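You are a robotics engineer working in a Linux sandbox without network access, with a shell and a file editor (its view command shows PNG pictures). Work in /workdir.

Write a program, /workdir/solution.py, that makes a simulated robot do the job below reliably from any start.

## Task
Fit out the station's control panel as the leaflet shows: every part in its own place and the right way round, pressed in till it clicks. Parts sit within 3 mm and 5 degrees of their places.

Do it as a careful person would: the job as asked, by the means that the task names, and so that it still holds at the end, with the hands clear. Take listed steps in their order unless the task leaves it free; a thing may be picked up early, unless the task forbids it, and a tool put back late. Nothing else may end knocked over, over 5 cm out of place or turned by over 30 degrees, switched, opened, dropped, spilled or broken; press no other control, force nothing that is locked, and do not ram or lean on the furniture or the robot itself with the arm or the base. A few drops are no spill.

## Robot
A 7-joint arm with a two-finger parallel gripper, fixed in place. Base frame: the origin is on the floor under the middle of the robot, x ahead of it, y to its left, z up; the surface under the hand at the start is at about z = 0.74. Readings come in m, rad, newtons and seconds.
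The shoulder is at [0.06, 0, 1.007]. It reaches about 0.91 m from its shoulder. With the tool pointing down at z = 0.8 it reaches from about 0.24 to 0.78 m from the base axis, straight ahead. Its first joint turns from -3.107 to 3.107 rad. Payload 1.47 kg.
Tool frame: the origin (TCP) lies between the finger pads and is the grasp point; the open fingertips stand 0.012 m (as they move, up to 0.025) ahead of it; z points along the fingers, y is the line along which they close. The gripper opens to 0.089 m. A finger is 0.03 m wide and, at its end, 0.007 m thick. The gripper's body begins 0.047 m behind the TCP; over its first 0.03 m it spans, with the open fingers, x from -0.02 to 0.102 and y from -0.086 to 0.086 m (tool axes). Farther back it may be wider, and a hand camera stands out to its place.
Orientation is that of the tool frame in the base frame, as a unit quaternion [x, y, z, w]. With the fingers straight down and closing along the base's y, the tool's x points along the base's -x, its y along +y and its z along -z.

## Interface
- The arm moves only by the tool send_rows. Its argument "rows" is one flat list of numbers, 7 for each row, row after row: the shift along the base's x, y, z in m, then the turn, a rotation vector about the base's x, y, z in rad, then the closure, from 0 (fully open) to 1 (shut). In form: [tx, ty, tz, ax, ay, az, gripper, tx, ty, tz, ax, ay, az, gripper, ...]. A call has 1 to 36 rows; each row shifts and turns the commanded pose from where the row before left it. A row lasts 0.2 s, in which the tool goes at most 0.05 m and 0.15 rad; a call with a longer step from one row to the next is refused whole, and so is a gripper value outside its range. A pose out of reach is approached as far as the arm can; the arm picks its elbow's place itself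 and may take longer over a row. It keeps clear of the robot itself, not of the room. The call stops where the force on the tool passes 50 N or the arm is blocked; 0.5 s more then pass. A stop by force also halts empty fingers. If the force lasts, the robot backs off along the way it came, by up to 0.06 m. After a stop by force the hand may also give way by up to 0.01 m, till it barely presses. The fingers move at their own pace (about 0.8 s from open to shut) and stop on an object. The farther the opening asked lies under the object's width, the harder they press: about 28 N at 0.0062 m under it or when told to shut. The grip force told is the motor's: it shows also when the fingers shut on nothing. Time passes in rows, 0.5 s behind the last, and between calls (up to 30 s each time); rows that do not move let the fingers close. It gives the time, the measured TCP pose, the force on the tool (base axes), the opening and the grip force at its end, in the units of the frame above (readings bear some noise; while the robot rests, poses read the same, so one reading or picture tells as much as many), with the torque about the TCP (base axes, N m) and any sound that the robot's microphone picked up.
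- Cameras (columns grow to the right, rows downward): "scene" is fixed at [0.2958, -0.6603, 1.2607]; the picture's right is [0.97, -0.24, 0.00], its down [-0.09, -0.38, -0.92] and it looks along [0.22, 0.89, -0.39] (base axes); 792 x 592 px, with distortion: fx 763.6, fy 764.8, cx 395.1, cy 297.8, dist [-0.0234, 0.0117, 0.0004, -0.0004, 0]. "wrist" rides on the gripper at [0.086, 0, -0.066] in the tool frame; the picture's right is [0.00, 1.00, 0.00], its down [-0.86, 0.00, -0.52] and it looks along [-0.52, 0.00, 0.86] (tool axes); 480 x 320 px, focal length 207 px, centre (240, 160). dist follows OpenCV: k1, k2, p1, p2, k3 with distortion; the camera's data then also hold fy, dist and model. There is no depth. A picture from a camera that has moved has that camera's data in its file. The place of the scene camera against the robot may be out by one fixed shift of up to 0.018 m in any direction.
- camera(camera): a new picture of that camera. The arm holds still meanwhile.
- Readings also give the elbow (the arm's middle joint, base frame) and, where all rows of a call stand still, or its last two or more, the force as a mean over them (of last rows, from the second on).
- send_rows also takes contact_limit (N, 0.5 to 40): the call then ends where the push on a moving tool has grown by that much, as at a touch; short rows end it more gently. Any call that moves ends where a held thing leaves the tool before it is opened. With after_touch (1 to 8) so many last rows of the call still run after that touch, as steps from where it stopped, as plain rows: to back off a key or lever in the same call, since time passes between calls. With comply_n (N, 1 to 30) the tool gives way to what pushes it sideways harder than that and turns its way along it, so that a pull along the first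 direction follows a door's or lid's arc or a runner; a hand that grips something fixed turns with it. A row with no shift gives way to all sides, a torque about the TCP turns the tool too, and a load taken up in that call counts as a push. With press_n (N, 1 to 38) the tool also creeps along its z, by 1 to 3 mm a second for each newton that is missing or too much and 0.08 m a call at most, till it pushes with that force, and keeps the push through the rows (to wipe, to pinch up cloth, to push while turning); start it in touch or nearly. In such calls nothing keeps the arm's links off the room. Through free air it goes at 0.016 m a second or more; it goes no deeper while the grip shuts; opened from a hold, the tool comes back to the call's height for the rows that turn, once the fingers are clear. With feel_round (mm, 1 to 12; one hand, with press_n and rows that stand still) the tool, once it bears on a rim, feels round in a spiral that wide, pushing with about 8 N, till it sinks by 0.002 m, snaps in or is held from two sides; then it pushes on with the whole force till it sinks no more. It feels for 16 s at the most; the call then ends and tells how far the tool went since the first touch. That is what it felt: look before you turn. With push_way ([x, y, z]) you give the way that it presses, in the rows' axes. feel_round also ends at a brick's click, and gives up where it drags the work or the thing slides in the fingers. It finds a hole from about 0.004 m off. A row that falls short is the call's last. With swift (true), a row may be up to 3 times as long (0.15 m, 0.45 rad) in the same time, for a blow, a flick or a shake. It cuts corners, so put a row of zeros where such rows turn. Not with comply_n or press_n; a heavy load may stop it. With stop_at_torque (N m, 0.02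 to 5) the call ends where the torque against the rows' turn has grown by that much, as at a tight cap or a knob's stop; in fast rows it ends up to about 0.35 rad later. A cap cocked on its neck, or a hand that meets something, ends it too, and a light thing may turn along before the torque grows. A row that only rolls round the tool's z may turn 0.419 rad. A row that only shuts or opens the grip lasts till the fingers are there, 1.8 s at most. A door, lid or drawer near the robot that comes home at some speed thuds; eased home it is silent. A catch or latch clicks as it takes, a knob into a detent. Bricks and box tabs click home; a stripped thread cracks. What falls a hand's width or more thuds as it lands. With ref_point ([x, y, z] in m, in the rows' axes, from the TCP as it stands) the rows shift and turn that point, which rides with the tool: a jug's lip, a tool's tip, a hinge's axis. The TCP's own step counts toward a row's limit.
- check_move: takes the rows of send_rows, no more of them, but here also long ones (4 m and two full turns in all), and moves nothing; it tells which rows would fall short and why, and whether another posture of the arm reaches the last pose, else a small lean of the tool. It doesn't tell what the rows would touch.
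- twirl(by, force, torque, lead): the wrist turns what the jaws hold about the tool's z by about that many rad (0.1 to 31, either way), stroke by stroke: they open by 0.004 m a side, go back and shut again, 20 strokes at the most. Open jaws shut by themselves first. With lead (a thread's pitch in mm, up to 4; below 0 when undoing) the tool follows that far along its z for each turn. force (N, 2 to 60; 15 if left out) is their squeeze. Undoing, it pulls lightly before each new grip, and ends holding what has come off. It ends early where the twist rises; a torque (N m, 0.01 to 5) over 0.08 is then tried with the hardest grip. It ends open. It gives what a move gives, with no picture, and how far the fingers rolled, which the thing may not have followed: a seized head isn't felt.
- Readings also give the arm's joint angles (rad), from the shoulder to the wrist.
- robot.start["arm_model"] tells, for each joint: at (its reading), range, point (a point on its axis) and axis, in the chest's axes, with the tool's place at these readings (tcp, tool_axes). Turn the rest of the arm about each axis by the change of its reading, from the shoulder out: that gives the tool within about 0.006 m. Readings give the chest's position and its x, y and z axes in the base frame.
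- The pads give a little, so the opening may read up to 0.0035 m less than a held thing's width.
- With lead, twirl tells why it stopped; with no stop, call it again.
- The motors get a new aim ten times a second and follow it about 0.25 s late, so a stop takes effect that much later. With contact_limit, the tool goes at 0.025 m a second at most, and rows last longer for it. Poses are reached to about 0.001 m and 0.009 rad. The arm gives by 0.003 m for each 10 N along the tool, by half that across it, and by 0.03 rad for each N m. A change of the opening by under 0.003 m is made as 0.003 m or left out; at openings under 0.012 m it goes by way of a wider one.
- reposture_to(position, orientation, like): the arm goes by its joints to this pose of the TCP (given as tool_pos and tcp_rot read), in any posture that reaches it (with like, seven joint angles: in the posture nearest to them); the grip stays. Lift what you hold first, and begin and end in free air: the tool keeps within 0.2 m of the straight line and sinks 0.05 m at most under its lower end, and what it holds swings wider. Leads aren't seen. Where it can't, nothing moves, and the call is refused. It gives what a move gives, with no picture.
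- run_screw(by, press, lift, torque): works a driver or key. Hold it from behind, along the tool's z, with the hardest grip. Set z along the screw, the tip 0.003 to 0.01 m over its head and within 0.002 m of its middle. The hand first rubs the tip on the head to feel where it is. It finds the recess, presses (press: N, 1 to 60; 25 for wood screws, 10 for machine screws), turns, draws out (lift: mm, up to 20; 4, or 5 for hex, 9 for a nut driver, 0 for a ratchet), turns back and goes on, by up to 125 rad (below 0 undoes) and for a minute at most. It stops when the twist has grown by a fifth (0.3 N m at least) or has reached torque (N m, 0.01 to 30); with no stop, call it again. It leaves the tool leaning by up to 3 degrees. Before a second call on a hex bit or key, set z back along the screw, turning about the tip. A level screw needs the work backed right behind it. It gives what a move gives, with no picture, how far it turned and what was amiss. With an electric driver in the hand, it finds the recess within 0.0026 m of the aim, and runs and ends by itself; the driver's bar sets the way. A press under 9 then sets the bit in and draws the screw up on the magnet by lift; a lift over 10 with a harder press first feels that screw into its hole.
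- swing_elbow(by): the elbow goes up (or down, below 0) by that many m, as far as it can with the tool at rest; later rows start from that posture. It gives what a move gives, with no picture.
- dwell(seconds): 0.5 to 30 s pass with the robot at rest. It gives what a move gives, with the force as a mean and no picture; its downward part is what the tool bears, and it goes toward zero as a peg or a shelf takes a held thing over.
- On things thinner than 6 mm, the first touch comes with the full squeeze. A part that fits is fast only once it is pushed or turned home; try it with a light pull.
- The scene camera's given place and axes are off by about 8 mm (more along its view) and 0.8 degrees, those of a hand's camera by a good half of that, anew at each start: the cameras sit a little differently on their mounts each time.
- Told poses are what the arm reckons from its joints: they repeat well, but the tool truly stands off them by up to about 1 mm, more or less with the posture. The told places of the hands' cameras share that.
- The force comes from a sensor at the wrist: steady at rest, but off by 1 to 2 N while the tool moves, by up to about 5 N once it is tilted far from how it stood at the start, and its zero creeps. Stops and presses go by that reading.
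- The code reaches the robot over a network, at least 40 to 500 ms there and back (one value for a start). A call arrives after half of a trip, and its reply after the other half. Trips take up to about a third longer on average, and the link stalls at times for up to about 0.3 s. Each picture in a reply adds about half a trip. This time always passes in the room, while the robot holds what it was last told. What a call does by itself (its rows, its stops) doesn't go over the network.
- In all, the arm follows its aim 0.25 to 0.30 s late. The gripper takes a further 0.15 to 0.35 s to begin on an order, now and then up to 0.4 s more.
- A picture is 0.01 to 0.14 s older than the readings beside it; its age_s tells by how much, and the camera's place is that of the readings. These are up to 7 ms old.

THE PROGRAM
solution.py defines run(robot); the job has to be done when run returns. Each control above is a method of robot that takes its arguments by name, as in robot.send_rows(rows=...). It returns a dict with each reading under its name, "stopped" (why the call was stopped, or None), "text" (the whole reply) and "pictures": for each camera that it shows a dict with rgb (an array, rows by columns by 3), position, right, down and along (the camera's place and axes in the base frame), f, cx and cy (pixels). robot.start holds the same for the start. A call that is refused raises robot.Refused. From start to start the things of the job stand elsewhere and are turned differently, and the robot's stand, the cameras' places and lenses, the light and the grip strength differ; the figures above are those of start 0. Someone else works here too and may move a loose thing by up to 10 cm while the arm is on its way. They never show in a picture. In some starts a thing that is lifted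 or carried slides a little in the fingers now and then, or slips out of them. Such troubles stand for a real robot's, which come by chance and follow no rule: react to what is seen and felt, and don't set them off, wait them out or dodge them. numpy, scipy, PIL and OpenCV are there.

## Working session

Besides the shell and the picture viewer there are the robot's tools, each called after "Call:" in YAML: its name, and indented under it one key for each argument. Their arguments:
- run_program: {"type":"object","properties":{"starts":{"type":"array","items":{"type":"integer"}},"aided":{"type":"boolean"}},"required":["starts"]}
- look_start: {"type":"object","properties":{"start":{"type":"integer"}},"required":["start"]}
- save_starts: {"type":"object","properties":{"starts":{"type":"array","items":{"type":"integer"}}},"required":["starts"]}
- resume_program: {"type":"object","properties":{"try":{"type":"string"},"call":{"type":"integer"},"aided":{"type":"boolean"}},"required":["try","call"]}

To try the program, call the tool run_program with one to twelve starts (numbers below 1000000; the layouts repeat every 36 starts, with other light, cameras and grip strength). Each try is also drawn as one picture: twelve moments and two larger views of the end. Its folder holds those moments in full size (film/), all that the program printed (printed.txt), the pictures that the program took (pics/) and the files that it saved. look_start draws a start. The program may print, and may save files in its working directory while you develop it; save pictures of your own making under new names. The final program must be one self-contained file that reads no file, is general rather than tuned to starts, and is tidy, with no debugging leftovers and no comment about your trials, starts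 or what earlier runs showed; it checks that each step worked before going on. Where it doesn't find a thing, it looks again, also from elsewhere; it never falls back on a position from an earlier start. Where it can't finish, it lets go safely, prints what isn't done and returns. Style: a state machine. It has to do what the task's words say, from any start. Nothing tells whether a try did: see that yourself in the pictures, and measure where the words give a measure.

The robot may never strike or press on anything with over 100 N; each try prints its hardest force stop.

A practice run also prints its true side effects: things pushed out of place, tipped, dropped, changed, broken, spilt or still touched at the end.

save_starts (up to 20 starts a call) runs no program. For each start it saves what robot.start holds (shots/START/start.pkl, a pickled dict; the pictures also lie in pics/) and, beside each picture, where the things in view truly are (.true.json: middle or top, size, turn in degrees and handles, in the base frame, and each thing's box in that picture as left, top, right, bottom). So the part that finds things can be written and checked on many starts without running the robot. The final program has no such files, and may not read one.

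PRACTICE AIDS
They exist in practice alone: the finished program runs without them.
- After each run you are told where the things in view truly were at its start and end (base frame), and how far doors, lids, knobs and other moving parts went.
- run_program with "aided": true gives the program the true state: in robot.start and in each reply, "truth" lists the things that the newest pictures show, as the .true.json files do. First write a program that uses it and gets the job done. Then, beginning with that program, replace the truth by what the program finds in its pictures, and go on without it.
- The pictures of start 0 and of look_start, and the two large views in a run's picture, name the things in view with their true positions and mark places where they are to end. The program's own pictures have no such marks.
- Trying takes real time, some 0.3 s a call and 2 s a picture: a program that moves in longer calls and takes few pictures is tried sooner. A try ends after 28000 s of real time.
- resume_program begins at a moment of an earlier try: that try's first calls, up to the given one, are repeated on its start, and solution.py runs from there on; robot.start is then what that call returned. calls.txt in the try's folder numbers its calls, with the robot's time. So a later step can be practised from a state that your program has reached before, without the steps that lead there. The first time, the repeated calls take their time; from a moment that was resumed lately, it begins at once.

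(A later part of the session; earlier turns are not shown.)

```bash
cd /workdir && cat src/c_vision.py
```

```text
# ---------------------------------------------------------------- pictures and edge fitting

def opponent(rgb):
    """Brightness, red against green, and green against blue."""
    return rgb @ np.array([[1 / 3, 1, 0], [1 / 3, -1, 1], [1 / 3, 0, -1]], np.float32)


BIN_LOW, BIN_SIZE, BIN_COUNT = np.array([0, -150, -141]), np.array([6, 3, 3]), np.array([48, 120, 115])


def colour_table():
    """The log likelihood of every binned colour for each material, under any shade and glare."""
    shades = {1.25: 0.4, 1.1: 1.5, 0.95: 2, 0.8: 1.2, 0.65: 0.8, 0.5: 0.6, 0.35: 0.25}
    glares = {0: 1, 35: 0.5, 60: 0.2, 90: 0.08, 125: 0.04, 160: 0.02}
    table = []
    for name, rgb in zip(COLOUR_NAMES, PALETTE):
        if name == 'bench':
            looks = [(rgb.mean() * k + (rgb - rgb.mean()) * k ** 0.4, w) for k, w in shades.items()]
        else:
            looks = [(np.hypot(rgb * k, g), w * u) for k, w in shades.items() for g, u in glares.items()]
        means, weights = opponent(np.array([a for a, _ in looks])), np.array([w for _, w in looks])
        tint = 3 + 0.05 * np.linalg.norm(means[:, 1:], axis=1)
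        bells = []
        for k, spread in enumerate((8 + 0.04 * means[:, 0], tint, tint)):
            z = (BIN_LOW[k] + BIN_SIZE[k] * np.arange(BIN_COUNT[k]) - means[:, k, None]) / spread[:, None]
            bells.append((1 + z ** 2 / 6) ** -3.5 / (2.6 * spread[:, None]))
        density = (bells[0].T * weights / weights.sum()) @ (bells[1][:, :, None] * bells[2][:, None]).reshape(len(looks), -1)
        table.append(np.log(density.ravel() + 1e-8).astype(np.float32))
    return np.array(table)


COLOUR_TABLE = colour_table()
BEST_COLOUR = COLOUR_TABLE.max(0)
PROOF = 3.0
BURNT_OUT, WHITE = (248, 235, 225), COLOUR_NAMES.index('white')


class View:
    """A wrist picture.  mount is the camera's pose in the tool frame, shared by all views."""

    def __init__(self, picture, tool, opening, mount):
        self.f, self.centre = picture['f'], np.array([picture['cx'], picture['cy']]) - 0.5
        self.raw = np.asarray(picture['rgb'], np.float32)
        self.image = self.raw
        self.height, self.width = self.raw.shape[:2]
        self.tool, self.opening, self.mount = tool, opening, mount
        self.hand = (Shape(grown(finger_boxes(opening), 1), 50), tool)
        self.pixels = np.indices((self.width, self.height)).T
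        self.code = self.blind = self.bare = self.ground = self.top = None

    @property
    def camera(self):
        return self.tool @ self.mount

    def balance(self, gain):
        """Scale the channels so that the bench has its usual colour, and bin the colours; burnt-out ones are white."""
        self.image = self.raw * np.float32(gain)
        colours = np.where(np.all(self.raw > BURNT_OUT, 2, keepdims=True), 0.9 * PALETTE[WHITE], self.image)
        bins = np.clip(np.rint((opponent(colours) - BIN_LOW) / BIN_SIZE), 0, BIN_COUNT - 1).astype(int)
        self.code = np.ravel_multi_index(bins.transpose(2, 0, 1), BIN_COUNT)

    def silhouettes(self, shape, T):
        """Outline, colour and top height of each box of a shape, the lowest first."""
        corners = carry(T, shape.corners[shape.bulky])
        pixels, depth = self.project(corners)
        tops = corners[..., 2].max(1)
        for i in np.argsort(tops):
            if depth[i].min() > 0.005:
                yield cv2.convexHull(np.rint(pixels[i]).astype(np.int32)), int(shape.colour[shape.bulky[i]]), tops[i]

    def expect(self, things):
        """Note what each pixel would show if there were only these things (shape, pose)."""
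        self.ground, self.top = self.bare.copy(), np.zeros(self.bare.shape, np.float32)
        for shape, T in sorted(things, key=lambda thing: carry(thing[1], thing[0].corners)[..., 2].max()):
            for outline, colour, top in self.silhouettes(shape, T):
                cv2.fillConvexPoly(self.ground, outline, colour)
                cv2.fillConvexPoly(self.top, outline, float(top))

    def evidence(self, points, colours):
        """How much better these colours at these points explain the picture than what is expected there.

        Also tells which of the points the picture can say anything about.
        """
        pixels, depth = self.project(points)
        u = np.clip(np.rint(pixels[..., 0]), 0, self.width - 1).astype(int)
        v = np.clip(np.rint(pixels[..., 1]), 0, self.height - 1).astype(int)
        code, seen = self.code[v, u], self.shows(pixels, 0) & (depth > 0.02) & ~self.blind[v, u]
        likely = COLOUR_TABLE[colours, code]
        proof = np.minimum(likely - COLOUR_TABLE[self.ground[v, u], code], PROOF)
        proof = np.maximum(np.minimum(proof, PROOF - 0.7 * (BEST_COLOUR[code] - likely - 1)), -PROOF)
        seen &= (points[..., 2] > self.top[v, u]) | (proof > 1)
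        return proof * seen, seen

    def project(self, points):
        """Pixels and depths of points in the base frame."""
        local = carry(inverse(self.camera), points)
        depth = np.maximum(local[..., 2], 1e-3)
        return local[..., :2] / depth[..., None] * self.f + self.centre, local[..., 2]

    def rays(self, pixels):
        flat = (np.asarray(pixels, float) - self.centre) / self.f
        return np.concatenate([flat, np.ones_like(flat[..., :1])], -1) @ self.camera[:3, :3].T

    def onto(self, pixels, z):
        """Where the pixels' rays meet the level plane at height z."""
        rays, eye = self.rays(pixels), self.camera[:3, 3]
        return eye + rays * (z - eye[2]) / np.minimum(rays[..., 2:], -1e-3)

    def shows(self, pixels, border=2):
        return np.all((pixels >= border) & (pixels < np.array([self.width, self.height]) - 1 - border), -1)

    def hidden(self, points, blockers):
        """Which points lie behind the fingers or one of the blockers (shape, pose)."""
        eye = self.camera[:3, 3]
        out = np.zeros(len(points), bool)
        rays = unit(points - eye)
        for shape, T in [self.hand] + list(blockers):
            offset = carry(T, shape.middle) - eye
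            reach = max(offset @ offset - shape.size @ shape.size / 4, 0)
            near = np.flatnonzero(rays @ offset >= np.sqrt(reach)) if reach else np.arange(len(points))
            if len(near):
                back = inverse(T)
                out[near] |= shape.cast(carry(back, eye), (points[near] - eye) @ T[:3, :3])[0] < 0.995
        return out


def sample(image, pixels):
    """Bilinear values of an image at an array of pixels with two leading dimensions."""
    pixels = np.asarray(pixels, np.float32)
    return cv2.remap(image, pixels, None, cv2.INTER_LINEAR, borderMode=cv2.BORDER_REPLICATE)


class Outline:
    """The edges of a shape that a view should show, and the colour step expected across each."""

    def __init__(self, view, shape, T, blockers=(), on_bench=True):
        eye = carry(inverse(T), view.camera[:3, 3])
        rays = shape.edge_point - eye
        pixels, depth = view.project(carry(T, shape.edge_point))
        facing = (rays * shape.edge_side < 0).any(1)
        index = np.flatnonzero(view.shows(pixels, 4) & (depth > 0.02) & facing)
        rays, depth = rays[index], depth[index]
        across = unit(np.cross(np.eye(3)[shape.edge_axis[index]], rays))
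        offset = across * (0.8 * depth / view.f)[:, None]
        hits = [shape.cast(eye, rays + s * offset) for s in (-1, 1)]
        own = [(box_ == shape.edge_owner[index]) & (np.abs(t - 1) * depth < 4 * MM) for t, box_, _ in hits]
        covered = [(t - 1) * depth < -4 * MM for t, _, _ in hits]
        colours = [np.where(np.isfinite(t), shape.colour[box_], 0) for t, box_, _ in hits]
        backdrop = ~np.isfinite(hits[0][0]) | ~np.isfinite(hits[1][0])
        alike = (colours[0] == colours[1]) & (hits[0][2] == hits[1][2])
        keep = (own[0] | own[1]) & ~covered[0] & ~covered[1] & ~alike
        for s in (-2.5, 2.5):
            keep[keep] &= ~view.hidden(carry(T, (eye + rays + s * offset)[keep]), blockers)
        step = (PALETTE[colours[1]] - PALETTE[colours[0]])[keep]
        signed = np.linalg.norm(step, axis=1) > 55
        if not on_bench:
            signed &= ~backdrop[keep]
        self.view, self.index = view, index[keep]
        self.points, self.across = shape.edge_point[self.index], across[keep]
        self.along = np.eye(3)[shape.edge_axis[self.index]]
        self.step, self.signed = unit(step), signed
        self.weight = np.where((colours[0] == colours[1])[keep], 0.4, 1.0)

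    def search(self, T, reach):
        """Look across each edge for the picture's own edge, up to reach pixels away."""
        view, world = self.view, carry(T, self.points)
        pixels = view.project(world)[0]
        tangent = unit(view.project(world + self.along @ T[:3, :3].T * MM)[0] - pixels)
        normal = tangent[:, ::-1] * (1, -1)
        outward = view.project(world + self.across @ T[:3, :3].T * MM)[0] - pixels
        normal *= np.sign(np.sum(normal * outward, 1))[:, None]
        s = np.arange(-np.ceil(reach) - 1.5, np.ceil(reach) + 1.6, 0.5)
        line = pixels[:, None] + normal[:, None] * s[:, None]
        profile = sum(sample(view.image, line + k * tangent[:, None]) for k in (-1, 0, 1)) / 3
        slope = profile[:, 3:] - profile[:, :-3]
        s = s[3:] - 0.75
        size = np.linalg.norm(slope, axis=2)
        power = np.where(self.signed[:, None], np.einsum('nsc,nc->ns', slope, self.step), size)
        mid = power[:, 1:-1]
        peak = (mid >= power[:, :-2]) & (mid > power[:, 2:]) & (mid > 0)
        merit = np.sqrt(np.maximum(mid, 0)) * peak * np.exp(-0.5 * (s[1:-1] / (0.7 * reach)) ** 2)
        best, rows = merit.argmax(1) + 1, np.arange(len(pixels))
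        a, b, c = (power[rows, best + k] for k in (-1, 0, 1))
        shift = s[best] + 0.5 * np.clip(0.5 * (a - c) / np.minimum(a - 2 * b + c, -1e-6), -0.5, 0.5)
        self.normal, self.found = normal, pixels + normal * shift[:, None]
        self.trust = np.clip((b - 4) / 16, 0, 1) * (merit.max(1) > 0) * self.weight

    def errors(self, T):
        """Pixel errors, the points in the base frame, and each error's gradient by its point."""
        view, world = self.view, carry(T, self.points)
        pixels, depth = view.project(world)
        flat = (pixels - view.centre) / view.f
        local = np.c_[self.normal, -np.sum(self.normal * flat, 1)] * (view.f / depth)[:, None]
        return np.sum((pixels - self.found) * self.normal, 1), world, local @ view.camera[:3, :3].T


def robust(errors, scale):
    return np.maximum(1 - (errors / scale) ** 2, 0) ** 2


def nudged(T, step, pivot):
    R = turn(step[3:])
    return pose(R @ T[:3, :3], R @ (T[:3, 3] - pivot) + pivot + step[:3])


def fit_edges(views, shape, T, slack, reaches=(5, 3, 2, 1.5), blockers=(), on_bench=True, axes=None):
    """Refine a pose.  slack: how far it may move (3 shifts, 3 turns) along axes (the base's).

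    Returns the pose and the share of the expected edges that the pictures bear out.
    """
    basis = np.kron(np.eye(2), np.eye(3) if axes is None else axes)
    prior = basis @ np.diag(1 / np.square(slack)) @ basis.T
    moved, share = np.zeros(6), 0.0
    for reach in reaches:
        outlines = [o for o in (Outline(v, shape, T, blockers, on_bench) for v in views) if len(o.points) > 5]
        if not outlines:
            return T, 0.0
        for outline in outlines:
            outline.search(T, reach)
        trust = np.concatenate([o.trust for o in outlines])
        for _ in range(3):
            errors, world, gradient = (np.concatenate(a) for a in zip(*(o.errors(T) for o in outlines)))
            pivot = carry(T, shape.middle)
            J = np.c_[gradient, np.cross(world - pivot, gradient)]
            w = trust * robust(errors, 1.2 * reach)
            step = -np.linalg.solve(J.T @ (J * w[:, None]) + prior, J.T @ (w * errors) + prior @ moved)
            T, moved = nudged(T, step, pivot), moved + step
        share = np.sum(trust * robust(errors, 2.0)) / sum(o.weight.sum() for o in outlines)
    return T, float(share)


def fit_mount(views, shape, T, mount, reaches):
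    """Refine a level thing's pose together with the camera's mount, which is changed in place.

    The thing's height is left alone until the search has narrowed.
    """
    share = 0.0
    for reach in reaches:
        slack = [0.05, 0.05, 0.01 if reach < 3 else 1e-7, 1e-7, 1e-7, 0.2] + [0.01] * 3 + [0.02] * 3
        prior = np.diag(1 / np.square(slack))
        outlines = [o for o in (Outline(v, shape, T) for v in views) if len(o.points) > 5]
        for outline in outlines:
            outline.search(T, reach)
        for _ in range(3):
            H, g, good = prior.copy(), np.zeros(12), 0.0
            for outline in outlines:
                errors, world, gradient = outline.errors(T)
                camera = outline.view.camera
                local, local_gradient = carry(inverse(camera), world), gradient @ camera[:3, :3]
                J = np.c_[gradient, np.cross(world - T[:3, 3], gradient),
                          -local_gradient, -np.cross(local, local_gradient)]
                w = outline.trust * robust(errors, 1.2 * reach)
                H += J.T @ (J * w[:, None])
                g += J.T @ (w * errors)
                good += np.sum(outline.trust * robust(errors, 2.0))
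            step = -np.linalg.solve(H, g)
            T = nudged(T, step[:6], T[:3, 3])
            mount[:] = mount @ pose(turn(step[9:]), step[6:9])
        share = good / max(sum(o.weight.sum() for o in outlines), 1)
    return T, float(share)
```

```bash
cd /workdir && cat src/d_find.py src/e_arm.py
```

```text
# ---------------------------------------------------------------- finding things

def match_panel(view, shape):
    """Match the panel's top view against a picture at every heading, then fit its edges."""
    cell, height = 0.005, 0.025
    x, y = np.meshgrid(np.arange(-0.17, 0.171, cell), np.arange(-0.12, 0.121, cell))
    reach, which, _ = shape.cast(UP * 5, np.c_[x.ravel(), y.ravel(), np.full(x.size, height - 5)])
    template = PALETTE[np.where(np.isfinite(reach), shape.colour[which], 0)].reshape(*x.shape, 3)
    template = cv2.GaussianBlur(template, (0, 0), 1.0)
    middle = view.onto(view.centre, BENCH_Z + height)
    x, y = np.meshgrid(*[np.arange(-0.55, 0.551, cell)] * 2)
    grid = np.stack([x, y, 0 * x], -1)
    image, best = cv2.GaussianBlur(view.raw, (0, 0), 1.5), (-1.0, None)
    for yaw in np.radians(np.arange(0, 360, 3)):
        T = pose(turn(UP * yaw), middle)
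        match = cv2.matchTemplate(sample(image, view.project(carry(T, grid))[0]), template, cv2.TM_CCOEFF_NORMED)
        _, score, _, (column, row) = cv2.minMaxLoc(match)
        if score > best[0]:
            at = grid[row + template.shape[0] // 2, column + template.shape[1] // 2]
            best = score, T @ pose(None, at - UP * height)
    T, _ = fit_edges([view], shape, best[1], (0.02, 0.02, 1e-6, 1e-6, 1e-6, 0.1), (4, 3, 2, 1.5))
    return T, best[0]


def weigh(views, shape, T, shifts=np.zeros((1, 3)), n=16):
    """The evidence for a shape at a pose, moved by each of the shifts, and how much of it is seen.

    Both are areas summed over the views, so their ratio runs from -PROOF to PROOF.
    """
    total, seen = np.zeros(len(shifts)), np.full(len(shifts), 1e-9)
    for view in views:
        points, colours, area = shape.seen_from(carry(inverse(T), view.camera[:3, 3]), n)
        if len(points):
            proof, shown = view.evidence(carry(T, points) + shifts[:, None], colours)
            total, seen = total + area * proof.mean(1), seen + area * shown.mean(1)
    return total, seen


def resting(shape, up, yaw, at):
    """The pose of a shape on the bench with its axis up pointing upward and its middle over at."""
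    other = np.roll(np.abs(up), 1)
    R = turn(UP * yaw) @ np.array([other, np.cross(up, other), up])
    return pose(R, np.array([at[0], at[1], BENCH_Z + np.abs(up) @ shape.size / 2]) - R @ shape.middle)


def upper_side(T):
    """The shape's own axis that points most nearly upward."""
    k = np.argmax(np.abs(T[2, :3]))
    return np.eye(3)[k] * np.sign(T[2, k])


def spun(shape, T, rotvec):
    return nudged(T, np.r_[0, 0, 0, rotvec], carry(T, shape.middle))


def level_grid(reach, count):
    line = np.linspace(-reach, reach, count)
    return np.array([(x, y, 0) for x in line for y in line])


def best_of(views, shape, poses, shifts, keep=1, n=16, by_pixels=False):
    """The poses, each at its best shift, that have the most evidence; by_pixels suits unknown heights."""
    found, eyes = [], np.array([view.camera[:3, 3] for view in views])
    for T in poses:
        total = weigh(views, shape, T, shifts, n)[0]
        if by_pixels:
            total /= np.square(carry(T, shape.middle) + shifts[:, None] - eyes).sum((1, 2))
        found.append((total.max(), shifted(T, shifts[total.argmax()])))
    return [T for _, T in sorted(found, key=lambda f: -f[0])[:keep]]


def climb(views, shape, T, reach, angle, rounds=3):
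    """Slide and spin a thing on the bench to where its evidence peaks."""
    for k in range(rounds):
        poses = [spun(shape, T, UP * a * angle / 2 ** k) for a in (0, -1, 1)]
        T = best_of(views, shape, poses, level_grid(reach / 2 ** k, 5), n=26)[0]
    return T


def showing(views, point, count):
    """The views that show a point best."""
    merit = []
    for view in views:
        pixel, depth = view.project(point)
        clear = depth > 0.03 and view.shows(pixel, 8) and not view.blind[int(pixel[1]), int(pixel[0])]
        merit.append(clear / np.linalg.norm(point - view.camera[:3, 3]))
    return [views[i] for i in np.argsort(merit)[::-1][:count] if merit[i] > 0]


def hints(views, colour, points, allowed, spread, count, witnesses=1):
    """Places among the allowed ones of a grid where the views show a colour that nothing known explains."""
    total, seen = np.zeros((2, np.count_nonzero(allowed)))
    for view in views:
        proof, shown = view.evidence(points[allowed], COLOUR_NAMES.index(colour))
        total, seen = total + np.maximum(proof, 0), seen + shown
    mean = np.zeros(allowed.shape)
    mean[allowed] = total / np.maximum(seen, witnesses)
    mean = ndimage.gaussian_filter(mean, spread, mode='constant')
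    peaks = (mean == ndimage.maximum_filter(mean, 5)) & (mean > 0.4)
    return points[peaks][np.argsort(-mean[peaks])[:count]]


def match_leaflet(views, panel):
    """The pose of the leaflet, which leans behind the panel, or None.  Its foot is where paper borders on bench."""
    grid = np.moveaxis(np.mgrid[-0.55:0.55:0.004, -0.2:0.2:0.004, 0:1], 0, -1)[:, :, 0]
    foot, best = np.pad(np.ones((105, 5), np.float32), ((8, 8), (5, 0)), constant_values=-1), (-np.inf, None)
    for yaw in np.radians(np.arange(-40, 41, 1.5)):
        T = panel @ pose(turn(UP * yaw), (0, 0.26, 0.005))
        paper = sum(view.evidence(carry(T, grid), COLOUR_NAMES.index('paper'))[0] for view in views)
        _, score, _, (column, row) = cv2.minMaxLoc(cv2.matchTemplate(np.float32(paper), foot, cv2.TM_CCORR))
        if score > best[0]:
            best = score, T @ pose(turn(-EX * LEAFLET_LEAN), grid[row + 60, column + 5])
    T, share = fit_edges(views, leaflet_shape(FILM, 297), best[1], (0.01, 0.01, 1e-5, 1e-5, 1e-5, 0.03), (8, 5, 3, 2))
    note('leaflet', best[0], share, (inverse(panel) @ T)[:3, 3], heading((inverse(panel) @ T)[:3, 0]))
    return T if share > 0.6 else None


ON_BENCH = (0.004, 0.004, 0.0003, 0.002, 0.002, 0.15)
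ANYHOW = (0.002, 0.002, 0.002, 0.08, 0.08, 0.08)
ATTITUDES = Rotation.random(600, random_state=0).as_matrix()
HALF_TURNS = np.vstack([np.zeros(3), np.pi * np.eye(3)])


def judge(views, shape, T):
    """The mean evidence over what is seen of a shape, and the evidence for each view."""
    total, seen = weigh(views, shape, T, n=44)
    return float(total[0] / seen[0]), float(total[0] / max(len(views), 1))


Fit = namedtuple('Fit', 'pose match share')
CLEAR_SHARE = 0.72


def fit_part(views, shape, T, blockers, slack):
    T, share = fit_edges(views, shape, T, slack, (4, 2.5, 1.5), blockers)
    return Fit(T, judge(views, shape, T)[0], share)


def settle(views, shape, T, blockers, slack=ON_BENCH):
    """Fit a thing each of the four ways round that fill the same box; in doubt, the given way wins."""
    fits = [fit_part(views, shape, spun(shape, T, T[:3, :3] @ half_turn), blockers, slack) for half_turn in HALF_TURNS]
    note('   ways', [round(f.share, 2) for f in fits]) if len(views) == 1 and max(f.share for f in fits[1:]) > fits[0].share else None
    return max(fits, key=lambda fit: fit.share + 0.1 * fit.match + 0.05 * (fit is fits[0])
               + 0.04 * (fit.pose[2, :3] @ T[2, :3] > 0))


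def convincing(match, share):
    return (match > 1.0 and share > 0.4 and match + 2 * share > 2.3) or (match > 0.3 and share > CLEAR_SHARE)


def looks_dark(views, shape, T):
    """Whether the top of a resting thing is dark.  Its shaded sides can't tell grey from black."""
    points = carry(T, shape.middle) + level_grid(0.012, 5)
    points[:, 2] = carry(T, shape.corners)[..., 2].max()
    return np.median([sample(view.image, view.project(points[None])[0]) for view in views]) < 80


def confirms(fit, T):
    """Whether a fit bears out an expected pose; that takes less than finding a thing anew."""
    distance, angle = gap_between(fit.pose, T)
    return distance < 0.004 and angle < 0.15 and fit.match > -0.7 and fit.share > 0.55


def recognise(views, shape, T, blockers):
    """Settle a thing; where the fit is doubtful, also try it slid about, and spun or rolled by quarter turns."""
    fits, level_axes = [settle(views, shape, T, blockers)], T[:3, :3].T[upper_side(T) == 0]
    for quarters in [UP * k for k in (0, 2, 1, 3)] + list(level_axes):
        if fits[-1].share > CLEAR_SHARE:
            break
        S = spun(shape, T, quarters * np.pi / 2)
        S = shifted(S, UP * (BENCH_Z - carry(S, shape.corners)[..., 2].min()))
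        fits.append(settle(views, shape, climb(views, shape, S, 0.009, 0.15, rounds=4), blockers))
    return max(fits, key=lambda fit: fit.share + 0.15 * min(fit.match - fits[0].match, 0.5) + 0.08 * (fit is fits[0]))


def tumble(views, shape, middle, blockers):
    """Fit a thing that may lie at any height and tilt, with its middle near a point."""
    cube, turns = np.indices((3, 3, 3)).reshape(3, -1).T - 1.0, np.vstack([np.zeros(3), np.eye(3), -np.eye(3)])

    def improved(T, rotvecs, reach):
        return best_of(views, shape, [spun(shape, T, r) for r in rotvecs], cube * reach, n=24, by_pixels=True)[0]

    poses, fits = [pose(R, middle - R @ shape.middle) for R in ATTITUDES], []
    for T in best_of(views, shape, poses, cube * 0.15 * shape.size.max(), keep=6, n=13, by_pixels=True):
        T = improved(T, HALF_TURNS @ T[:3, :3].T, 0.004)
        for scale in 1, 1, 1, 0.6, 0.4, 0.25:
            T = improved(T, turns * 0.17 * scale, 0.003 * scale)
        fits.append(fit_part(views, shape, T, blockers, ANYHOW))
    return settle(views, shape, max(fits, key=lambda fit: fit.share + 0.15 * fit.match).pose, blockers, ANYHOW)


def print_uppermost(views, shape, T):
    """A card's pose, turned end for end if the views show its print at the bottom end."""
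    band = np.array([[(x, 0, z) for x in np.arange(-8, 8.1, 0.5)] for z in np.arange(4, 11, 0.5)]) * MM
    inks = np.zeros(2)
    for view, k in itertools.product(views, range(2)):
        points = carry(T, shape.middle + band * (1, -1)[k])
        if abs(unit(points[0, 0] - view.camera[:3, 3]) @ T[:3, 1]) > 0.4:
            shade = sample(view.image, view.project(points)[0])[..., 0]
            inks[k] += np.percentile(shade, 75) - np.percentile(shade, 10)
    note('ink', inks)
    return spun(shape, T, T[:3, 1] * np.pi) if inks[1] > 1.3 * inks[0] else T


IN_HAND = (0.0003, 0.0002, 0.002, 0.005, 0.04, 0.005)


def find_slide(view, shape, held):
    """A held thing's new pose in the tool frame if the picture shows that it has slid, else None."""
    T, closing = view.tool @ held, view.tool[:3, 1]
    level = unit(np.cross(closing, UP))
    axes = np.array([level, closing, np.cross(level, closing)]).T

    def fit(S):
        return fit_edges([view], shape, S, IN_HAND, (4, 2.5, 1.5, 1.5), on_bench=False, axes=axes)

    def near(S, reach, angle, count):
        poses = [spun(shape, S, closing * a) for a in np.linspace(-angle, angle, count)]
        return poses, level_grid(reach, count) @ axes[:, [0, 2, 1]].T

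    fits = [fit(shifted(T, -UP * by)) for by in (0, 0.004, 0.008)]
    if max(share for _, share in fits) < 0.65:
        for S in best_of([view], shape, *near(T, 0.032, 1.1, 17), keep=6, n=24):
            fits.append(fit(best_of([view], shape, *near(S, 0.003, 0.08, 5), n=30)[0]))
    S, share = max(fits, key=lambda f: f[1] + 0.1 * (f is fits[0]))
    points = Outline(view, shape, S).points
    note('grip?', [round(f[1], 2) for f in fits]) if share < 0.48 else None
    if share < 0.48 or not len(points):
        return None
    moved = np.linalg.norm(view.project(carry(S, points))[0] - view.project(carry(T, points))[0], axis=1).mean()
    note('grip', moved, 1000 * (carry(S, shape.middle) - carry(T, shape.middle)) @ axes, np.degrees(turn_of(S[:3, :3] @ T[:3, :3].T) @ closing), [round(f[1], 2) for f in fits], 'SLID' * bool(moved > 2.2))
    return inverse(view.tool) @ S if moved > 2.2 else None


# ---------------------------------------------------------------- the arm

EASY_LOW = np.array([-2.1, -1.9, 0, 0.25, -2.0, 0.35, -2.65])
EASY_HIGH = np.array([1.72, 1.9, 0, 3.0, 2.0, 2.8, 2.65])
FULL_OPENING = 0.0888
NOMINAL_MOUNT = pose(turn(-EY * 0.544) @ turn(UP * np.pi / 2), (0.086, 0, -0.066))


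class Arm:
    """Kinematics for many poses at once, kept to easy postures: elbow up, wrist unflipped."""

    def __init__(self, start):
        model, chest = start['arm_model'], np.array(start['chest axes']).T
        self.rest = np.array(model['at'])
        self.axes = unit(np.array(model['axis']) @ chest.T)
        self.points = np.array(model['point']) @ chest.T + start['chest position']
        self.tool = pose(Rotation.from_matrix(chest @ np.array(model['tool_axes']).T).as_matrix(),
                         chest @ model['tcp'] + start['chest position'])
        self.shoulder = self.points[0]
        self.skew = np.cross(np.eye(3), self.axes[:, None])

    def forward(self, postures):
        """Tool poses, and a point on each joint's axis and its direction."""
        n = len(postures)
        R, t = np.tile(np.eye(3), (n, 1, 1)), np.zeros((n, 3))
        points, axes = np.empty((n, 7, 3)), np.empty((n, 7, 3))
        for i, K in enumerate(self.skew):
            angle = (postures[:, i] - self.rest[i])[:, None, None]
            points[:, i], axes[:, i] = R @ self.points[i] + t, R @ self.axes[i]
            R = R @ (np.eye(3) + np.sin(angle) * K + (1 - np.cos(angle)) * K @ K)
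            t = points[:, i] - R @ self.points[i]
        frames = np.tile(np.eye(4), (n, 1, 1))
        frames[:, :3, :3], frames[:, :3, 3] = R, t
        return frames @ self.tool, points, axes

    def solve(self, tools):
        """Postures for tool poses, and whether each one reaches its pose."""
        tools = np.asarray(tools)
        wrist = tools[:, :3, 3] - 0.25 * tools[:, :3, 2] - self.shoulder
        q = np.tile([0, 0.2, 0, 1.5, 0, 1.3, 0], (len(tools), 1))
        q[:, 0] = np.arctan2(wrist[:, 1], wrist[:, 0])
        spin = np.arctan2(tools[:, 1, 0] + tools[:, 0, 1], tools[:, 0, 0] - tools[:, 1, 1])
        q[:, 6] = wrap(q[:, 0] - spin)
        for _ in range(14):
            now, points, axes = self.forward(q)
            twist = Rotation.from_matrix(tools[:, :3, :3] @ now[:, :3, :3].transpose(0, 2, 1)).as_rotvec()
            error = np.c_[tools[:, :3, 3] - now[:, :3, 3], 0.3 * twist]
            J = np.concatenate([np.cross(axes, now[:, None, :3, 3] - points), 0.3 * axes], 2)
            J[:, 2] = 0
            step = np.linalg.solve(J @ J.transpose(0, 2, 1) + 1e-4 * np.eye(7), J @ error[..., None])[..., 0]
            q = np.clip(q + step / np.maximum(1, 2 * np.abs(step).max(1))[:, None], EASY_LOW, EASY_HIGH)
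        return q, np.linalg.norm(error, axis=1) < 0.3 * MM


def strain(postures):
    """A cost that grows as a posture nears the bounds of the easy ones."""
    room = np.minimum(postures - EASY_LOW, EASY_HIGH - postures)[:, 3:]
    return np.sum(np.maximum(1 - room / [0.4, 0.9, 0.5, 0.7], 0) ** 2, 1)


def pointing_down(yaw, lean=0.0):
    """Tool axes with x at this heading; a lean above zero raises the camera's side."""
    return turn(UP * yaw) @ np.diag([1.0, -1, -1]) @ turn(EY * lean)


def viewing(target, distance, yaw, lean):
    """The tool pose from which the wrist camera has the target a little above its picture's middle."""
    R = pointing_down(yaw, lean)
    return pose(R, target - R @ carry(NOMINAL_MOUNT, distance * unit(np.array([0, -0.15, 1]))))


class Fault(Exception):
    """A move did not end where it should."""


class Hand:
    """Moves the tool and takes pictures.  aim is the commanded pose, averaged from the scattering readings."""

    def __init__(self, robot):
        self.robot, self.reply = robot, robot.start
        self.closure = 0.0
        self.mount = NOMINAL_MOUNT.copy()
        self.aim, self.readings, self.clicked = self.tool, 1, False

    @property
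    def tool(self):
        return pose(Rotation.from_quat(self.reply['tcp_rot']).as_matrix(), self.reply['tool_pos'])

    @property
    def opening(self):
        return self.reply['gripper_width']

    @property
    def posture(self):
        return np.array(self.reply['joint angles'])

    def send(self, steps, **options):
        rows = [float(v) for step in steps for v in (*step, self.closure)]
        self.reply = self.robot.send_rows(rows=rows, **options)
        heard = str(self.reply.get('heard'))
        self.clicked = (self.clicked or 'snap' in heard or 'click' in heard) and 'pop' not in heard
        for step in steps:
            self.aim = pose(turn(step[3:]) @ self.aim[:3, :3], self.aim[:3, 3] + step[:3])
        if self.reply['stopped'] or 'press_n' in options or gap_between(self.aim, self.tool)[0] > 3 * MM:
            self.aim, self.readings = self.tool, 0
        elif np.any(steps):
            self.readings = min(self.readings + 1, 8)
            self.aim = blend(self.aim, self.tool, 1 / self.readings)
        return self.reply

    def rest(self, rows=1, **options):
        return self.send([np.zeros(6)] * rows, **options)

    def set_opening(self, opening):
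        """Takes effect with the next rows."""
        self.closure = float(np.clip(1 - opening / FULL_OPENING, 0, 1))

    def follow(self, legs, **options):
        """Go through the legs, each a list of poses and the longest row in m.  Tells why it stopped, if it did."""
        steps, at = [], self.aim
        for poses, stride in legs:
            for T in paced([at] + list(poses), stride):
                steps.append(np.r_[T[:3, 3] - at[:3, 3], turn_of(T[:3, :3] @ at[:3, :3].T)])
                at = T
        steps += [np.zeros(6)] * 2
        for first in range(0, len(steps), 36):
            if self.send(steps[first:first + 36], **options)['stopped']:
                break
        return self.reply['stopped']

    def straight(self, goal, stride, **options):
        return self.follow([([goal], stride)], **options)

    def reposture(self, T, posture):
        try:
            self.reply = self.robot.reposture_to(position=T[:3, 3].tolist(), like=posture.tolist(),
                                                 orientation=Rotation.from_matrix(T[:3, :3]).as_quat().tolist())
        except self.robot.Refused:
            return False
        self.aim, self.readings = self.tool, 0
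        return not self.reply['stopped'] and not self.rest(2)['stopped']

    def lift_elbow(self):
        """The elbow strays sideways as the arm works; the plans count on it being up."""
        for _ in range(5):
            if abs(self.posture[2]) > 0.5:
                self.reply = self.robot.swing_elbow(by=0.3)

    def picture(self):
        return View(self.robot.camera(camera='wrist')['pictures']['wrist'], self.tool, self.opening, self.mount)


def blend(A, B, s):
    return pose(turn(s * turn_of(B[:3, :3] @ A[:3, :3].T)) @ A[:3, :3], A[:3, 3] + s * (B[:3, 3] - A[:3, 3]))


def paced(poses, stride):
    """The ends of the rows along a chain of poses, easing in and out."""
    sizes = [max(d / stride, a / min(0.14, 6 * stride)) for d, a in map(gap_between, poses, poses[1:])]
    along = np.r_[0, np.cumsum(sizes)]
    weights = np.ones(1)
    while weights.sum() < along[-1]:
        k = np.arange(len(weights) + 1)
        weights = np.minimum(1, 0.45 * (1 + np.minimum(k, k[::-1])))
    places = np.interp(np.cumsum(weights) / weights.sum() * along[-1], along, np.arange(len(poses)))
    whole = np.minimum(places.astype(int), len(poses) - 2)
    return [blend(poses[i], poses[i + 1], s - i) for i, s in zip(whole, places)]
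```

```bash
cd /workdir && cat src/f_room.py src/g_scene.py
```

```text
# ---------------------------------------------------------------- room to move
# A solid is an oriented box, held as five rows: its three axes, its centre and its half sizes.

AMPLE = 0.02
LYING_HEIGHT = 0.04
LIFTS = np.arange(0, 0.25, 0.01)


def solids(lo, hi):
    lo, hi = np.atleast_2d(lo), np.atleast_2d(hi)
    return np.concatenate([np.tile(np.eye(3), (len(lo), 1, 1)), (lo + hi)[:, None] / 2, (hi - lo)[:, None] / 2], 1)


def placed(boxes, T):
    """The solids at one pose, or at each of several."""
    out = np.tile(boxes, T.shape[:-2] + (1, 1, 1))
    out[..., :4, :] = boxes[:, :4] @ np.swapaxes(T[..., None, :3, :3], -1, -2)
    out[..., 3, :] += T[..., None, :3, 3]
    return out


def extent(boxes):
    """Half sizes along the base's axes."""
    return np.sum(np.abs(boxes[..., :3, :]) * boxes[..., 4, :, None], -2)


def lowest(boxes):
    return (boxes[..., 3, 2] - extent(boxes)[..., 2]).min(-1)


def clearance(moving, fixed):
    """For each set of moving solids, the least gap to the fixed ones, counted up to AMPLE."""
    near, reach, span = True, extent(moving), extent(fixed)
    for k in range(3):
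        near = near & (np.abs(moving[:, :, 3, k, None] - fixed[:, 3, k]) < reach[..., k, None] + span[:, k] + AMPLE)
    which, i, j = np.nonzero(near)
    a, b = moving[which, i], fixed[j]
    crossed = unit(np.cross(a[:, :3, None], b[:, None, :3]).reshape(-1, 9, 3))
    lines = np.concatenate([a[:, :3], b[:, :3], crossed], 1).transpose(0, 2, 1)
    gaps = np.abs((a[:, 3:4] - b[:, 3:4]) @ lines) - sum(c[:, 4:] @ np.abs(c[:, :3] @ lines) for c in (a, b))
    out = np.full(len(moving), AMPLE)
    np.minimum.at(out, which, np.where(np.abs(lines).sum(1) > 0.5, gaps[:, 0], -1).max(1))
    return out


def hand_solids(*openings):
    """The hand with its fingers at each of the openings; the housing has a margin round it."""
    boxes = sum(map(finger_boxes, openings), grown(body_boxes(), 3))
    return solids(*(np.array([b[k] for b in boxes]) * MM for k in (0, 1)))


def with_arm(arm, postures, boxes):
    """The hand's solids at each posture, together with cubes round the wrist and forearm."""
    tools, points, _ = arm.forward(postures)
    cubes = placed(solids(*np.multiply.outer([-1, 1], np.outer([0.06, 0.055, 0.045, 0.045], np.ones(3)))), tools)
    elbow, wrist = points[:, 3], points[:, 4]
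    cubes[:, :, 3] = np.stack([tools[:, :3, 3] - 0.24 * tools[:, :3, 2], wrist,
                               (2 * wrist + elbow) / 3, (wrist + 2 * elbow) / 3], 1)
    return np.concatenate([placed(boxes, tools), cubes], 1)


def cheapest_way(costs):
    """One column for each row of a table, moving by one column at most, with the least sum; or None."""
    totals = [costs[0]]
    for row in costs[1:]:
        totals.append(row + np.minimum(totals[-1], ndimage.minimum_filter1d(totals[-1], 3) + 0.005))
    way = [np.argmin(totals[-1])]
    for total in totals[-2::-1]:
        change = np.abs(np.arange(len(total)) - way[-1])
        way.append(np.argmin(np.where(change > 1, np.inf, total + 0.005 * change)))
    return way[::-1] if np.isfinite(totals[-1].min()) else None


def low_route(arm, start, goal, boxes, fixed):
    """Legs that carry a thing straight and low over whatever lies in its way, or None."""
    first, last = arm.solve([start, goal])[0]
    count = 3 + int(max(np.abs(last - first).max() / 0.05, gap_between(start, goal)[0] / 0.012))
    sweep = arm.forward(np.linspace(first, last, count))[0]
    line, heights = np.linspace(start[:3, 3], goal[:3, 3], count), min(start[2, 3], goal[2, 3]) + LIFTS
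    for straightness in 1, 0.75, 0.5:
        tools = np.repeat(shifted(sweep, straightness * (line - sweep[:, :3, 3]))[:, None], len(heights), 1)
        tools[..., 2, 3] = heights
        postures, reached = arm.solve(tools.reshape(-1, 4, 4))
        swept = with_arm(arm, postures, boxes)
        gaps = np.minimum(clearance(swept, fixed), lowest(swept) - BENCH_Z - 0.006)
        danger = np.where(reached & (gaps > 0.004), 30 * np.maximum(0.75 * AMPLE - gaps, 0), np.inf).reshape(count, -1)
        costs = ndimage.maximum_filter1d(danger, 5, axis=0) + LIFTS
        costs[0, heights < start[2, 3] - 0.005] = costs[-1, heights < goal[2, 3] - 0.005] = np.inf
        way = cheapest_way(costs)
        if way:
            chain = list(tools[np.arange(count), way])
            return [(chain[:1], 0.035)] * bool(way[0]) + [(chain[1:], 0.035), ([goal], 0.035)]
    return None


def high_route(arm, start, goal, boxes, fixed):
    """Legs from one tool pose to another that sweep over the bench at a height that keeps clear, or None."""
    ends = np.array([start, goal])
    first, last = arm.solve(ends)[0]
    for level, radius in ((0, 1), (0.13, 1), (0.17, 1), (0.21, 1), (0.27, 1), (0.27, 0.5), (0.36, 1), (0.36, 0.42)):
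        raised = ends.copy()
        raised[:, 2, 3] = np.maximum(ends[:, 2, 3], BENCH_Z + level)
        out = raised[:, :2, 3] - arm.shoulder[:2]
        raised[:, :2, 3] -= unit(out) * np.maximum(np.linalg.norm(out, axis=1, keepdims=True) - radius, 0)
        corners = [first, *arm.solve(raised)[0], last]
        legs = [np.linspace(a, b, 2 + int(np.abs(b - a).max() / 0.04))
                for a, b in zip(corners, corners[1:]) if np.abs(b - a).max() > 1e-3] or [np.array([first, last])]
        swept = with_arm(arm, np.vstack(legs), boxes)
        gaps = np.minimum(clearance(swept, fixed), lowest(swept) - BENCH_Z - LYING_HEIGHT)
        from_ends = np.arange(len(gaps)) * 0.002
        needed = np.minimum(0.75 * AMPLE, np.minimum(gaps[0] + from_ends, gaps[-1] + from_ends[::-1]) - 2.5 * MM)
        if np.all(gaps >= needed):
            legs = [list(arm.forward(leg[1:])[0]) for leg in legs]
            legs[-1][-1] = goal
            return [(leg, 0.047) for leg in legs]
    return None


# ---------------------------------------------------------------- the scene

class Part:
    """A part: its seat on the panel or on its host (mm), and how deep it plugs in there.

    A loose part's lie is 'flat' on the bench, 'perched' on or against something, or 'stowed' in its holder.
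    """

    def __init__(self, name, colour, shape, seat, depth, host=None):
        self.name, self.colour, self.shape, self.host = name, colour, shape, host
        self.seat, self.depth = pose(None, np.array(seat) * MM), depth * MM
        self.solid = solids(*shape.bounds)
        self.pose = self.last_seen = self.former_pose = None
        self.lie, self.fitted, self.given_up = 'flat', False, False
        self.setbacks = self.misses = self.alarms = 0

    @property
    def middle(self):
        return carry(self.pose, self.shape.middle)

    @property
    def slack(self):
        return ANYHOW if self.lie == 'perched' else ON_BENCH

    def lose(self):
        self.last_seen, self.former_pose, self.pose = self.middle, self.pose, None

    def give_up(self):
        """Leave the part alone from now on; its last known place stays one to keep clear of."""
        self.given_up = True
        if self.pose is None:
            self.pose = self.former_pose


def leaflet_parts():
    """The parts in the order of the leaflet's steps."""
    modules = [Part(name + ' module', colour, module_shape(width, top, colour, crown), (x, RACK_Y, BAY_FLOOR), 8)
               for (x, width), (name, colour, top, crown) in zip(BAYS, (
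                   ('power', 'grey', 56, 'socket'), ('processor', 'coal', 56, 'slot'),
                   ('input', 'green', 56, 'socket'), ('output', 'red', 56, 'socket'),
                   ('analogue', 'blue', 56, 'socket'), ('end', 'white', 36, None)))]
    terminals = [Part(f'terminal block of the {host.name}', colour, terminal_shape(colour), (0, CROWN_Y, 56), 6, host)
                 for host, colour in zip(modules[:1] + modules[2:5], ('amber', 'green', 'red', 'blue'))]
    card = Part('memory card', 'yellow', card_shape(), (0, CROWN_Y, 56), 10.5, modules[1])
    relays = [Part(f'relay {k + 1}', 'orange', relay_shape(), (x, RAIL_Y, RELAY_TOP - 7), 7)
              for k, x in enumerate(RELAY_X)]
    fuses = [Part(colour + ' fuse carrier', colour, fuse_shape(colour), (x, RAIL_Y, FUSE_FLOOR), 7)
             for x, colour in zip(FUSE_X, ('purple', 'yellow', 'white'))]
    return modules + terminals + [card] + relays + fuses, card


class Scene:
    """What is known of the bench and the things on it."""

    CELL = 0.006

    def __init__(self, shoulder):
        self.parts, self.card = leaflet_parts()
        self.panel_shape, self.holder_shape = panel_shape(), holder_shape(False)
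        self.leaflet_block = leaflet_shape(170, 300)
        self.panel = self.leaflet = self.holder = self.bench = None
        self.gain, self.shunned = np.ones(3), []
        self.shoulder = shoulder * (1, 1, 0) + UP * BENCH_Z
        x, y = np.meshgrid(np.arange(-0.4, 0.95, self.CELL), np.arange(-0.95, 0.95, self.CELL), indexing='ij')
        self.grid = self.shoulder + np.stack([x, y, 0 * x], -1)

    @property
    def loose(self):
        return [part for part in self.parts if not part.fitted and not part.given_up]

    @property
    def lost(self):
        return [part for part in self.loose if part.pose is None]

    def seat_of(self, part, panel=None):
        panel = self.panel if panel is None else panel
        return (self.seat_of(part.host, panel) if part.host else panel) @ part.seat

    def things(self, *without):
        out = [(self.panel_shape, self.panel), (self.holder_shape, self.holder)]
        out += [(part.shape, part.pose) for part in self.parts if part not in without]
        return [(shape, T) for shape, T in out if T is not None]

    def obstacles(self, *without):
        out = [solids(self.shoulder - (0.07, 0.07, 0), self.shoulder + (0.07, 0.07, 0.33))]
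        for shape, T in (self.panel_shape, self.panel), (self.holder_shape, self.holder):
            if T is not None:
                out.append(placed(solids(shape.lo[shape.bulky], shape.hi[shape.bulky]), T))
        if self.leaflet is None:
            out.append(placed(solids((-0.45, 0.2, 0), (0.45, 0.6, 0.27)), self.panel))
        else:
            out.append(placed(solids(*self.leaflet_block.bounds), self.leaflet))
        out += [placed(part.solid, part.pose) for part in self.parts if part not in without and part.pose is not None]
        return np.vstack(out)

    def assembly(self, part):
        """The panel with what is fitted to it, with the edges round a part's seat only."""
        boxes = list(self.panel_shape.boxes)
        for other in self.parts:
            if other.fitted:
                boxes += moved_boxes(other.shape.boxes, self.seat_of(other, np.eye(4))[:3, 3] / MM)
        return Shape(boxes).keep_edges_near(self.seat_of(part, np.eye(4))[:3, 3], 0.065)

    def height_round(self, part):
        """How far the things round a part's seat stand above that seat."""
        seat, boxes = self.seat_of(part), self.obstacles(part)
        column = placed(solids(part.shape.bounds[0], part.shape.bounds[1] + UP * 0.2), seat)
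        near = clearance(boxes[:, None], column) < 0.012
        return (boxes[near, 3, 2] + extent(boxes[near])[:, 2]).max() - seat[2, 3]

    def expect(self, views, *without):
        for view in views:
            view.expect(self.things(*without))

    def margin_on_bench(self, points):
        """How far inside the bench's edge the points lie."""
        inward = unit(np.roll(self.bench, -1, 0) - self.bench)[:, ::-1] * (-1, 1)
        return (points[..., :2] @ inward.T - np.sum(self.bench * inward, 1)).min(-1)

    def prepare(self, view):
        """Mask what a view can't show of the bench, and balance its colours by the bench."""
        blind = np.zeros((view.height, view.width), np.uint8)
        for outline, _, _ in view.silhouettes(*view.hand):
            cv2.fillConvexPoly(blind, outline, 1)
        if self.leaflet is not None:
            eye, rays = view.camera[:3, 3], view.rays(view.pixels.reshape(-1, 2))
            reach = self.leaflet_block.cast(carry(inverse(self.leaflet), eye), rays @ self.leaflet[:3, :3])[0]
            blind |= (np.isfinite(reach) & (eye[2] + np.minimum(reach, 9) * rays[:, 2] > BENCH_Z)).reshape(blind.shape)
        view.blind = ndimage.binary_dilation(blind, iterations=2)
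        ground = view.onto(view.pixels, BENCH_Z)
        if self.bench is None:
            x, y, _ = carry(inverse(self.panel), ground).transpose(2, 0, 1)
            sure, view.bare = (np.abs(x) < 0.5) & (np.abs(y + 0.03) < 0.14), np.zeros_like(blind)
        else:
            inside = self.margin_on_bench(ground)
            sure, view.bare = inside > 0.01, np.uint8(inside < 0) * np.uint8(COLOUR_NAMES.index('floor'))
        view.expect(self.things())
        sure &= (view.top == 0) & ~view.blind
        if sure.sum() > 4000:
            self.gain = PALETTE[0] / np.median(view.raw[sure], 0)
        view.balance(self.gain)
        return view

    def map_bench(self, views):
        """The bench's outline: the rectangle round the bench-coloured ground that adjoins the panel."""
        votes = np.zeros(self.grid.shape[:2])
        for view in views:
            pixels, depth = view.project(self.grid)
            plain = (COLOUR_TABLE[0, view.code] > BEST_COLOUR[view.code] - 0.5) & (view.image.mean(2) > 75)
            verdict = np.where(view.blind, 0, np.where(plain, 1, -0.5)).astype(np.float32)
            votes += sample(verdict, pixels) * view.shows(pixels) * (depth > 0.02)
        labels, _ = ndimage.label(ndimage.binary_opening(votes > 0, iterations=5))
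        close = np.linalg.norm(self.grid - self.panel[:3, 3], axis=2) < 0.25
        chosen = np.flatnonzero(np.bincount(labels[close])[1:] > 60) + 1
        points = self.grid[np.isin(labels, chosen)][:, :2].astype(np.float32)
        self.bench = cv2.convexHull(cv2.boxPoints(cv2.minAreaRect(points)))[:, 0].astype(float)

    def review(self, views, *without):
        """Forget the places of loose parts which these views show not to be there."""
        for part in self.loose:
            if part.pose is None or part in without or part.alarms > 3:
                continue
            near = [view for view in showing(views, part.middle, 4)
                    if np.linalg.norm(view.camera[:3, 3] - part.middle) < 0.4]
            if near:
                self.expect(near, part)
                total, seen = weigh(near, part.shape, part.pose, n=30)
                doubtful = seen[0] > 0.5 * part.shape.size.prod() / part.shape.size.max() and total[0] < -1.4 * seen[0]
                if doubtful and fit_part(near, part.shape, part.pose, self.things(part), part.slack).share < 0.6:
                    note('missing', part.name, total[0] / seen[0])
                    part.alarms += 1
                    part.lose()

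    def refit(self, views, part):
        """Measure a loose part anew.  Tells whether it is still there."""
        self.expect(views, part)
        blockers = self.things(part)
        if part.lie == 'stowed':
            shape, on_holder = holder_shape(True), pose(None, UP * CARD_FLOOR * MM)
            self.holder, share = fit_edges(views, shape, self.holder, ON_BENCH, (4, 2.5, 1.5), blockers[:1])
            fit = Fit(self.holder @ on_holder, judge(views, part.shape, self.holder @ on_holder)[0], share)
        elif part.lie == 'perched':
            fit = settle(views, part.shape, part.pose, blockers, ANYHOW)
        else:
            fit = recognise(views, part.shape, part.pose, blockers)
        note('refit', part.name, part.lie, gap_between(fit.pose, part.pose), upper_side(fit.pose), fit.match, fit.share)
        if convincing(fit.match, fit.share) or confirms(fit, part.pose):
            self.record(views, part, fit.pose, part.lie)
        else:
            part.lose()
        return part.pose is not None

    def record(self, views, part, T, lie):
        if part is self.card and lie != 'stowed':
            T = print_uppermost(showing(views, carry(T, part.shape.middle), 3), part.shape, T)
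        part.pose, part.lie = T, lie

    def hunt(self, views, shape, colour, sides):
        """Resting poses of a shape that explain what the known things leave unexplained, the best first."""
        self.expect(views)
        fixed, own = self.obstacles(), solids(*shape.bounds)
        points = self.grid + UP * 0.7 * shape.size.min()
        on_panel = np.all(np.abs(carry(inverse(self.panel), points)[..., :2]) < self.panel_shape.size[:2] / 2, -1)
        allowed = ~on_panel & (self.margin_on_bench(points) > -0.012)
        shifts, found = level_grid(0.3 * shape.size.max(), 7), []
        for seed in hints(views, colour, points, allowed, shape.size.min() / 4 / self.CELL, 6):
            near = showing(views, seed, 3)
            poses = [resting(shape, up, yaw, seed) for up in sides for yaw in np.radians(np.arange(0, 360, 18))]
            for T in best_of(near, shape, poses, shifts, keep=len(sides) + 1, n=12):
                T = climb(near, shape, T, 0.003, 0.15)
                match, weight = judge(near, shape, T)
                if (match > 1.0 and self.margin_on_bench(carry(T, shape.middle)) > -0.005
                        and clearance(placed(own, T[None]), fixed)[0] > -0.005):
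                    found.append((weight, T))
        return [T for _, T in sorted(found, key=lambda f: -f[0])]

    def find_flat(self, views, part, sides):
        """The best convincing fit of a part that rests on the bench with one of these sides up, or None."""
        fits = []
        for T in self.hunt(views, part.shape, part.colour, sides)[:len(sides) + 6]:
            near = showing(views, carry(T, part.shape.middle), 4)
            if near and not any(fit.share > CLEAR_SHARE for fit in fits):
                fit = recognise(near, part.shape, T, self.things())
                note('flat?', part.name, fit.pose[:3, 3], upper_side(fit.pose), fit.match, fit.share)
                gap = clearance(placed(part.solid, fit.pose[None]), self.obstacles())[0]
                mistaken = part.colour == ('grey' if looks_dark(near, part.shape, fit.pose) else 'coal')
                fits += [fit] * bool(convincing(fit.match, fit.share) and gap > -0.004 and not mistaken)
        return max(fits, key=lambda fit: fit.share + 0.1 * (fit is fits[0]), default=None)

    def heights(self, points):
        """How high the known things stand over these points of the bench."""
        eye, out = points.mean((0, 1)) + UP * 50, np.zeros(points.shape[:2])
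        for shape, T in self.things():
            reach = shape.cast(carry(inverse(T), eye), (points - eye).reshape(-1, 3) @ T[:3, :3])[0]
            out = np.maximum(out, 50 * (1 - reach.reshape(out.shape)))
        return out

    def find_perched(self, views, part, spot):
        """The best convincing fit of a part that lies on or against something near a spot, or None."""
        shape, fixed, fits = part.shape, self.obstacles(), []
        space = np.moveaxis(np.mgrid[-0.2:0.2:self.CELL, -0.2:0.2:self.CELL, 0:0.18:self.CELL], 0, -1)
        under, z = self.heights(spot + space[:, :, 0]), space[..., 2]
        round_about = ndimage.maximum_filter(under, 1 + int(shape.size.max() / self.CELL))
        allowed = (z > under[..., None] - self.CELL / 2) & (z < round_about[..., None] + shape.size.max())
        allowed &= self.margin_on_bench(spot + space[:, :, :1]) > 0
        self.expect(views)
        spread = np.median(shape.size) / 4 / self.CELL
        for seed in hints(views, part.colour, spot + space, allowed, spread, 3, witnesses=2):
            near = showing(views, seed, 4)
            if len(near) > 1 and not any(fit.share > CLEAR_SHARE for fit in fits):
                fit = tumble(near, shape, seed, self.things())
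                own = placed(solids(shape.lo[shape.bulky], shape.hi[shape.bulky]), fit.pose)
                support = min(clearance(own[None], fixed)[0], lowest(own) - BENCH_Z)
                note('perched?', part.name, seed, carry(fit.pose, shape.middle), fit.pose[2, :3], fit.match, fit.share, support)
                fits += [fit] * bool(convincing(fit.match, fit.share) and -0.005 < support < 0.007)
        return max(fits, key=lambda fit: fit.share, default=None)

    def locate(self, views, sides, spot=None):
        """Look for the lost parts, the large ones first: with these sides up, or lying anyhow round a spot."""
        for part in sorted(self.lost, key=lambda part: -part.shape.size.max()):
            if part is self.card and (self.find_in_holder(views) or self.holder is None):
                continue
            flat = self.find_flat(views, part, sides)
            if flat:
                doubtful, spot_for_it = flat.share < CLEAR_SHARE, flat.pose[:3, 3] * (1, 1, 0) + UP * BENCH_Z
            else:
                doubtful, spot_for_it = part.last_seen is not None or part is self.loose[0], spot
            perched = spot is not None and doubtful and self.find_perched(views, part, spot_for_it)
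            if perched and (not flat or perched.share > flat.share + 0.12):
                self.record(views, part, perched.pose, 'perched')
            elif flat:
                self.record(views, part, flat.pose, 'flat')

    def find_in_holder(self, views):
        """Look for the card in its holder, and tell whether it is there."""
        shape, known, self.holder = holder_shape(True), self.holder, None
        for T in self.hunt(views, shape, self.card.colour, (UP,)) if known is None else [known]:
            near = showing(views, T[:3, 3], 4)
            self.expect(near)
            T, share = fit_edges(near, shape, T, ON_BENCH, (3, 2, 1.5), self.things())
            if T[:3, 0] @ self.panel[:3, 0] < 0:
                T = T @ pose(turn(UP * np.pi))
            card = T @ pose(None, UP * CARD_FLOOR * MM)
            note('holder', T[:3, 3], share, judge(near, shape, T), judge(near, self.card.shape, card))
            if convincing(min(judge(near, shape, T)[0], judge(near, self.card.shape, card)[0]), share):
                known, self.card.pose, self.card.lie = T, card, 'stowed'
                break
        self.holder = known
        return self.card.pose is not None
```

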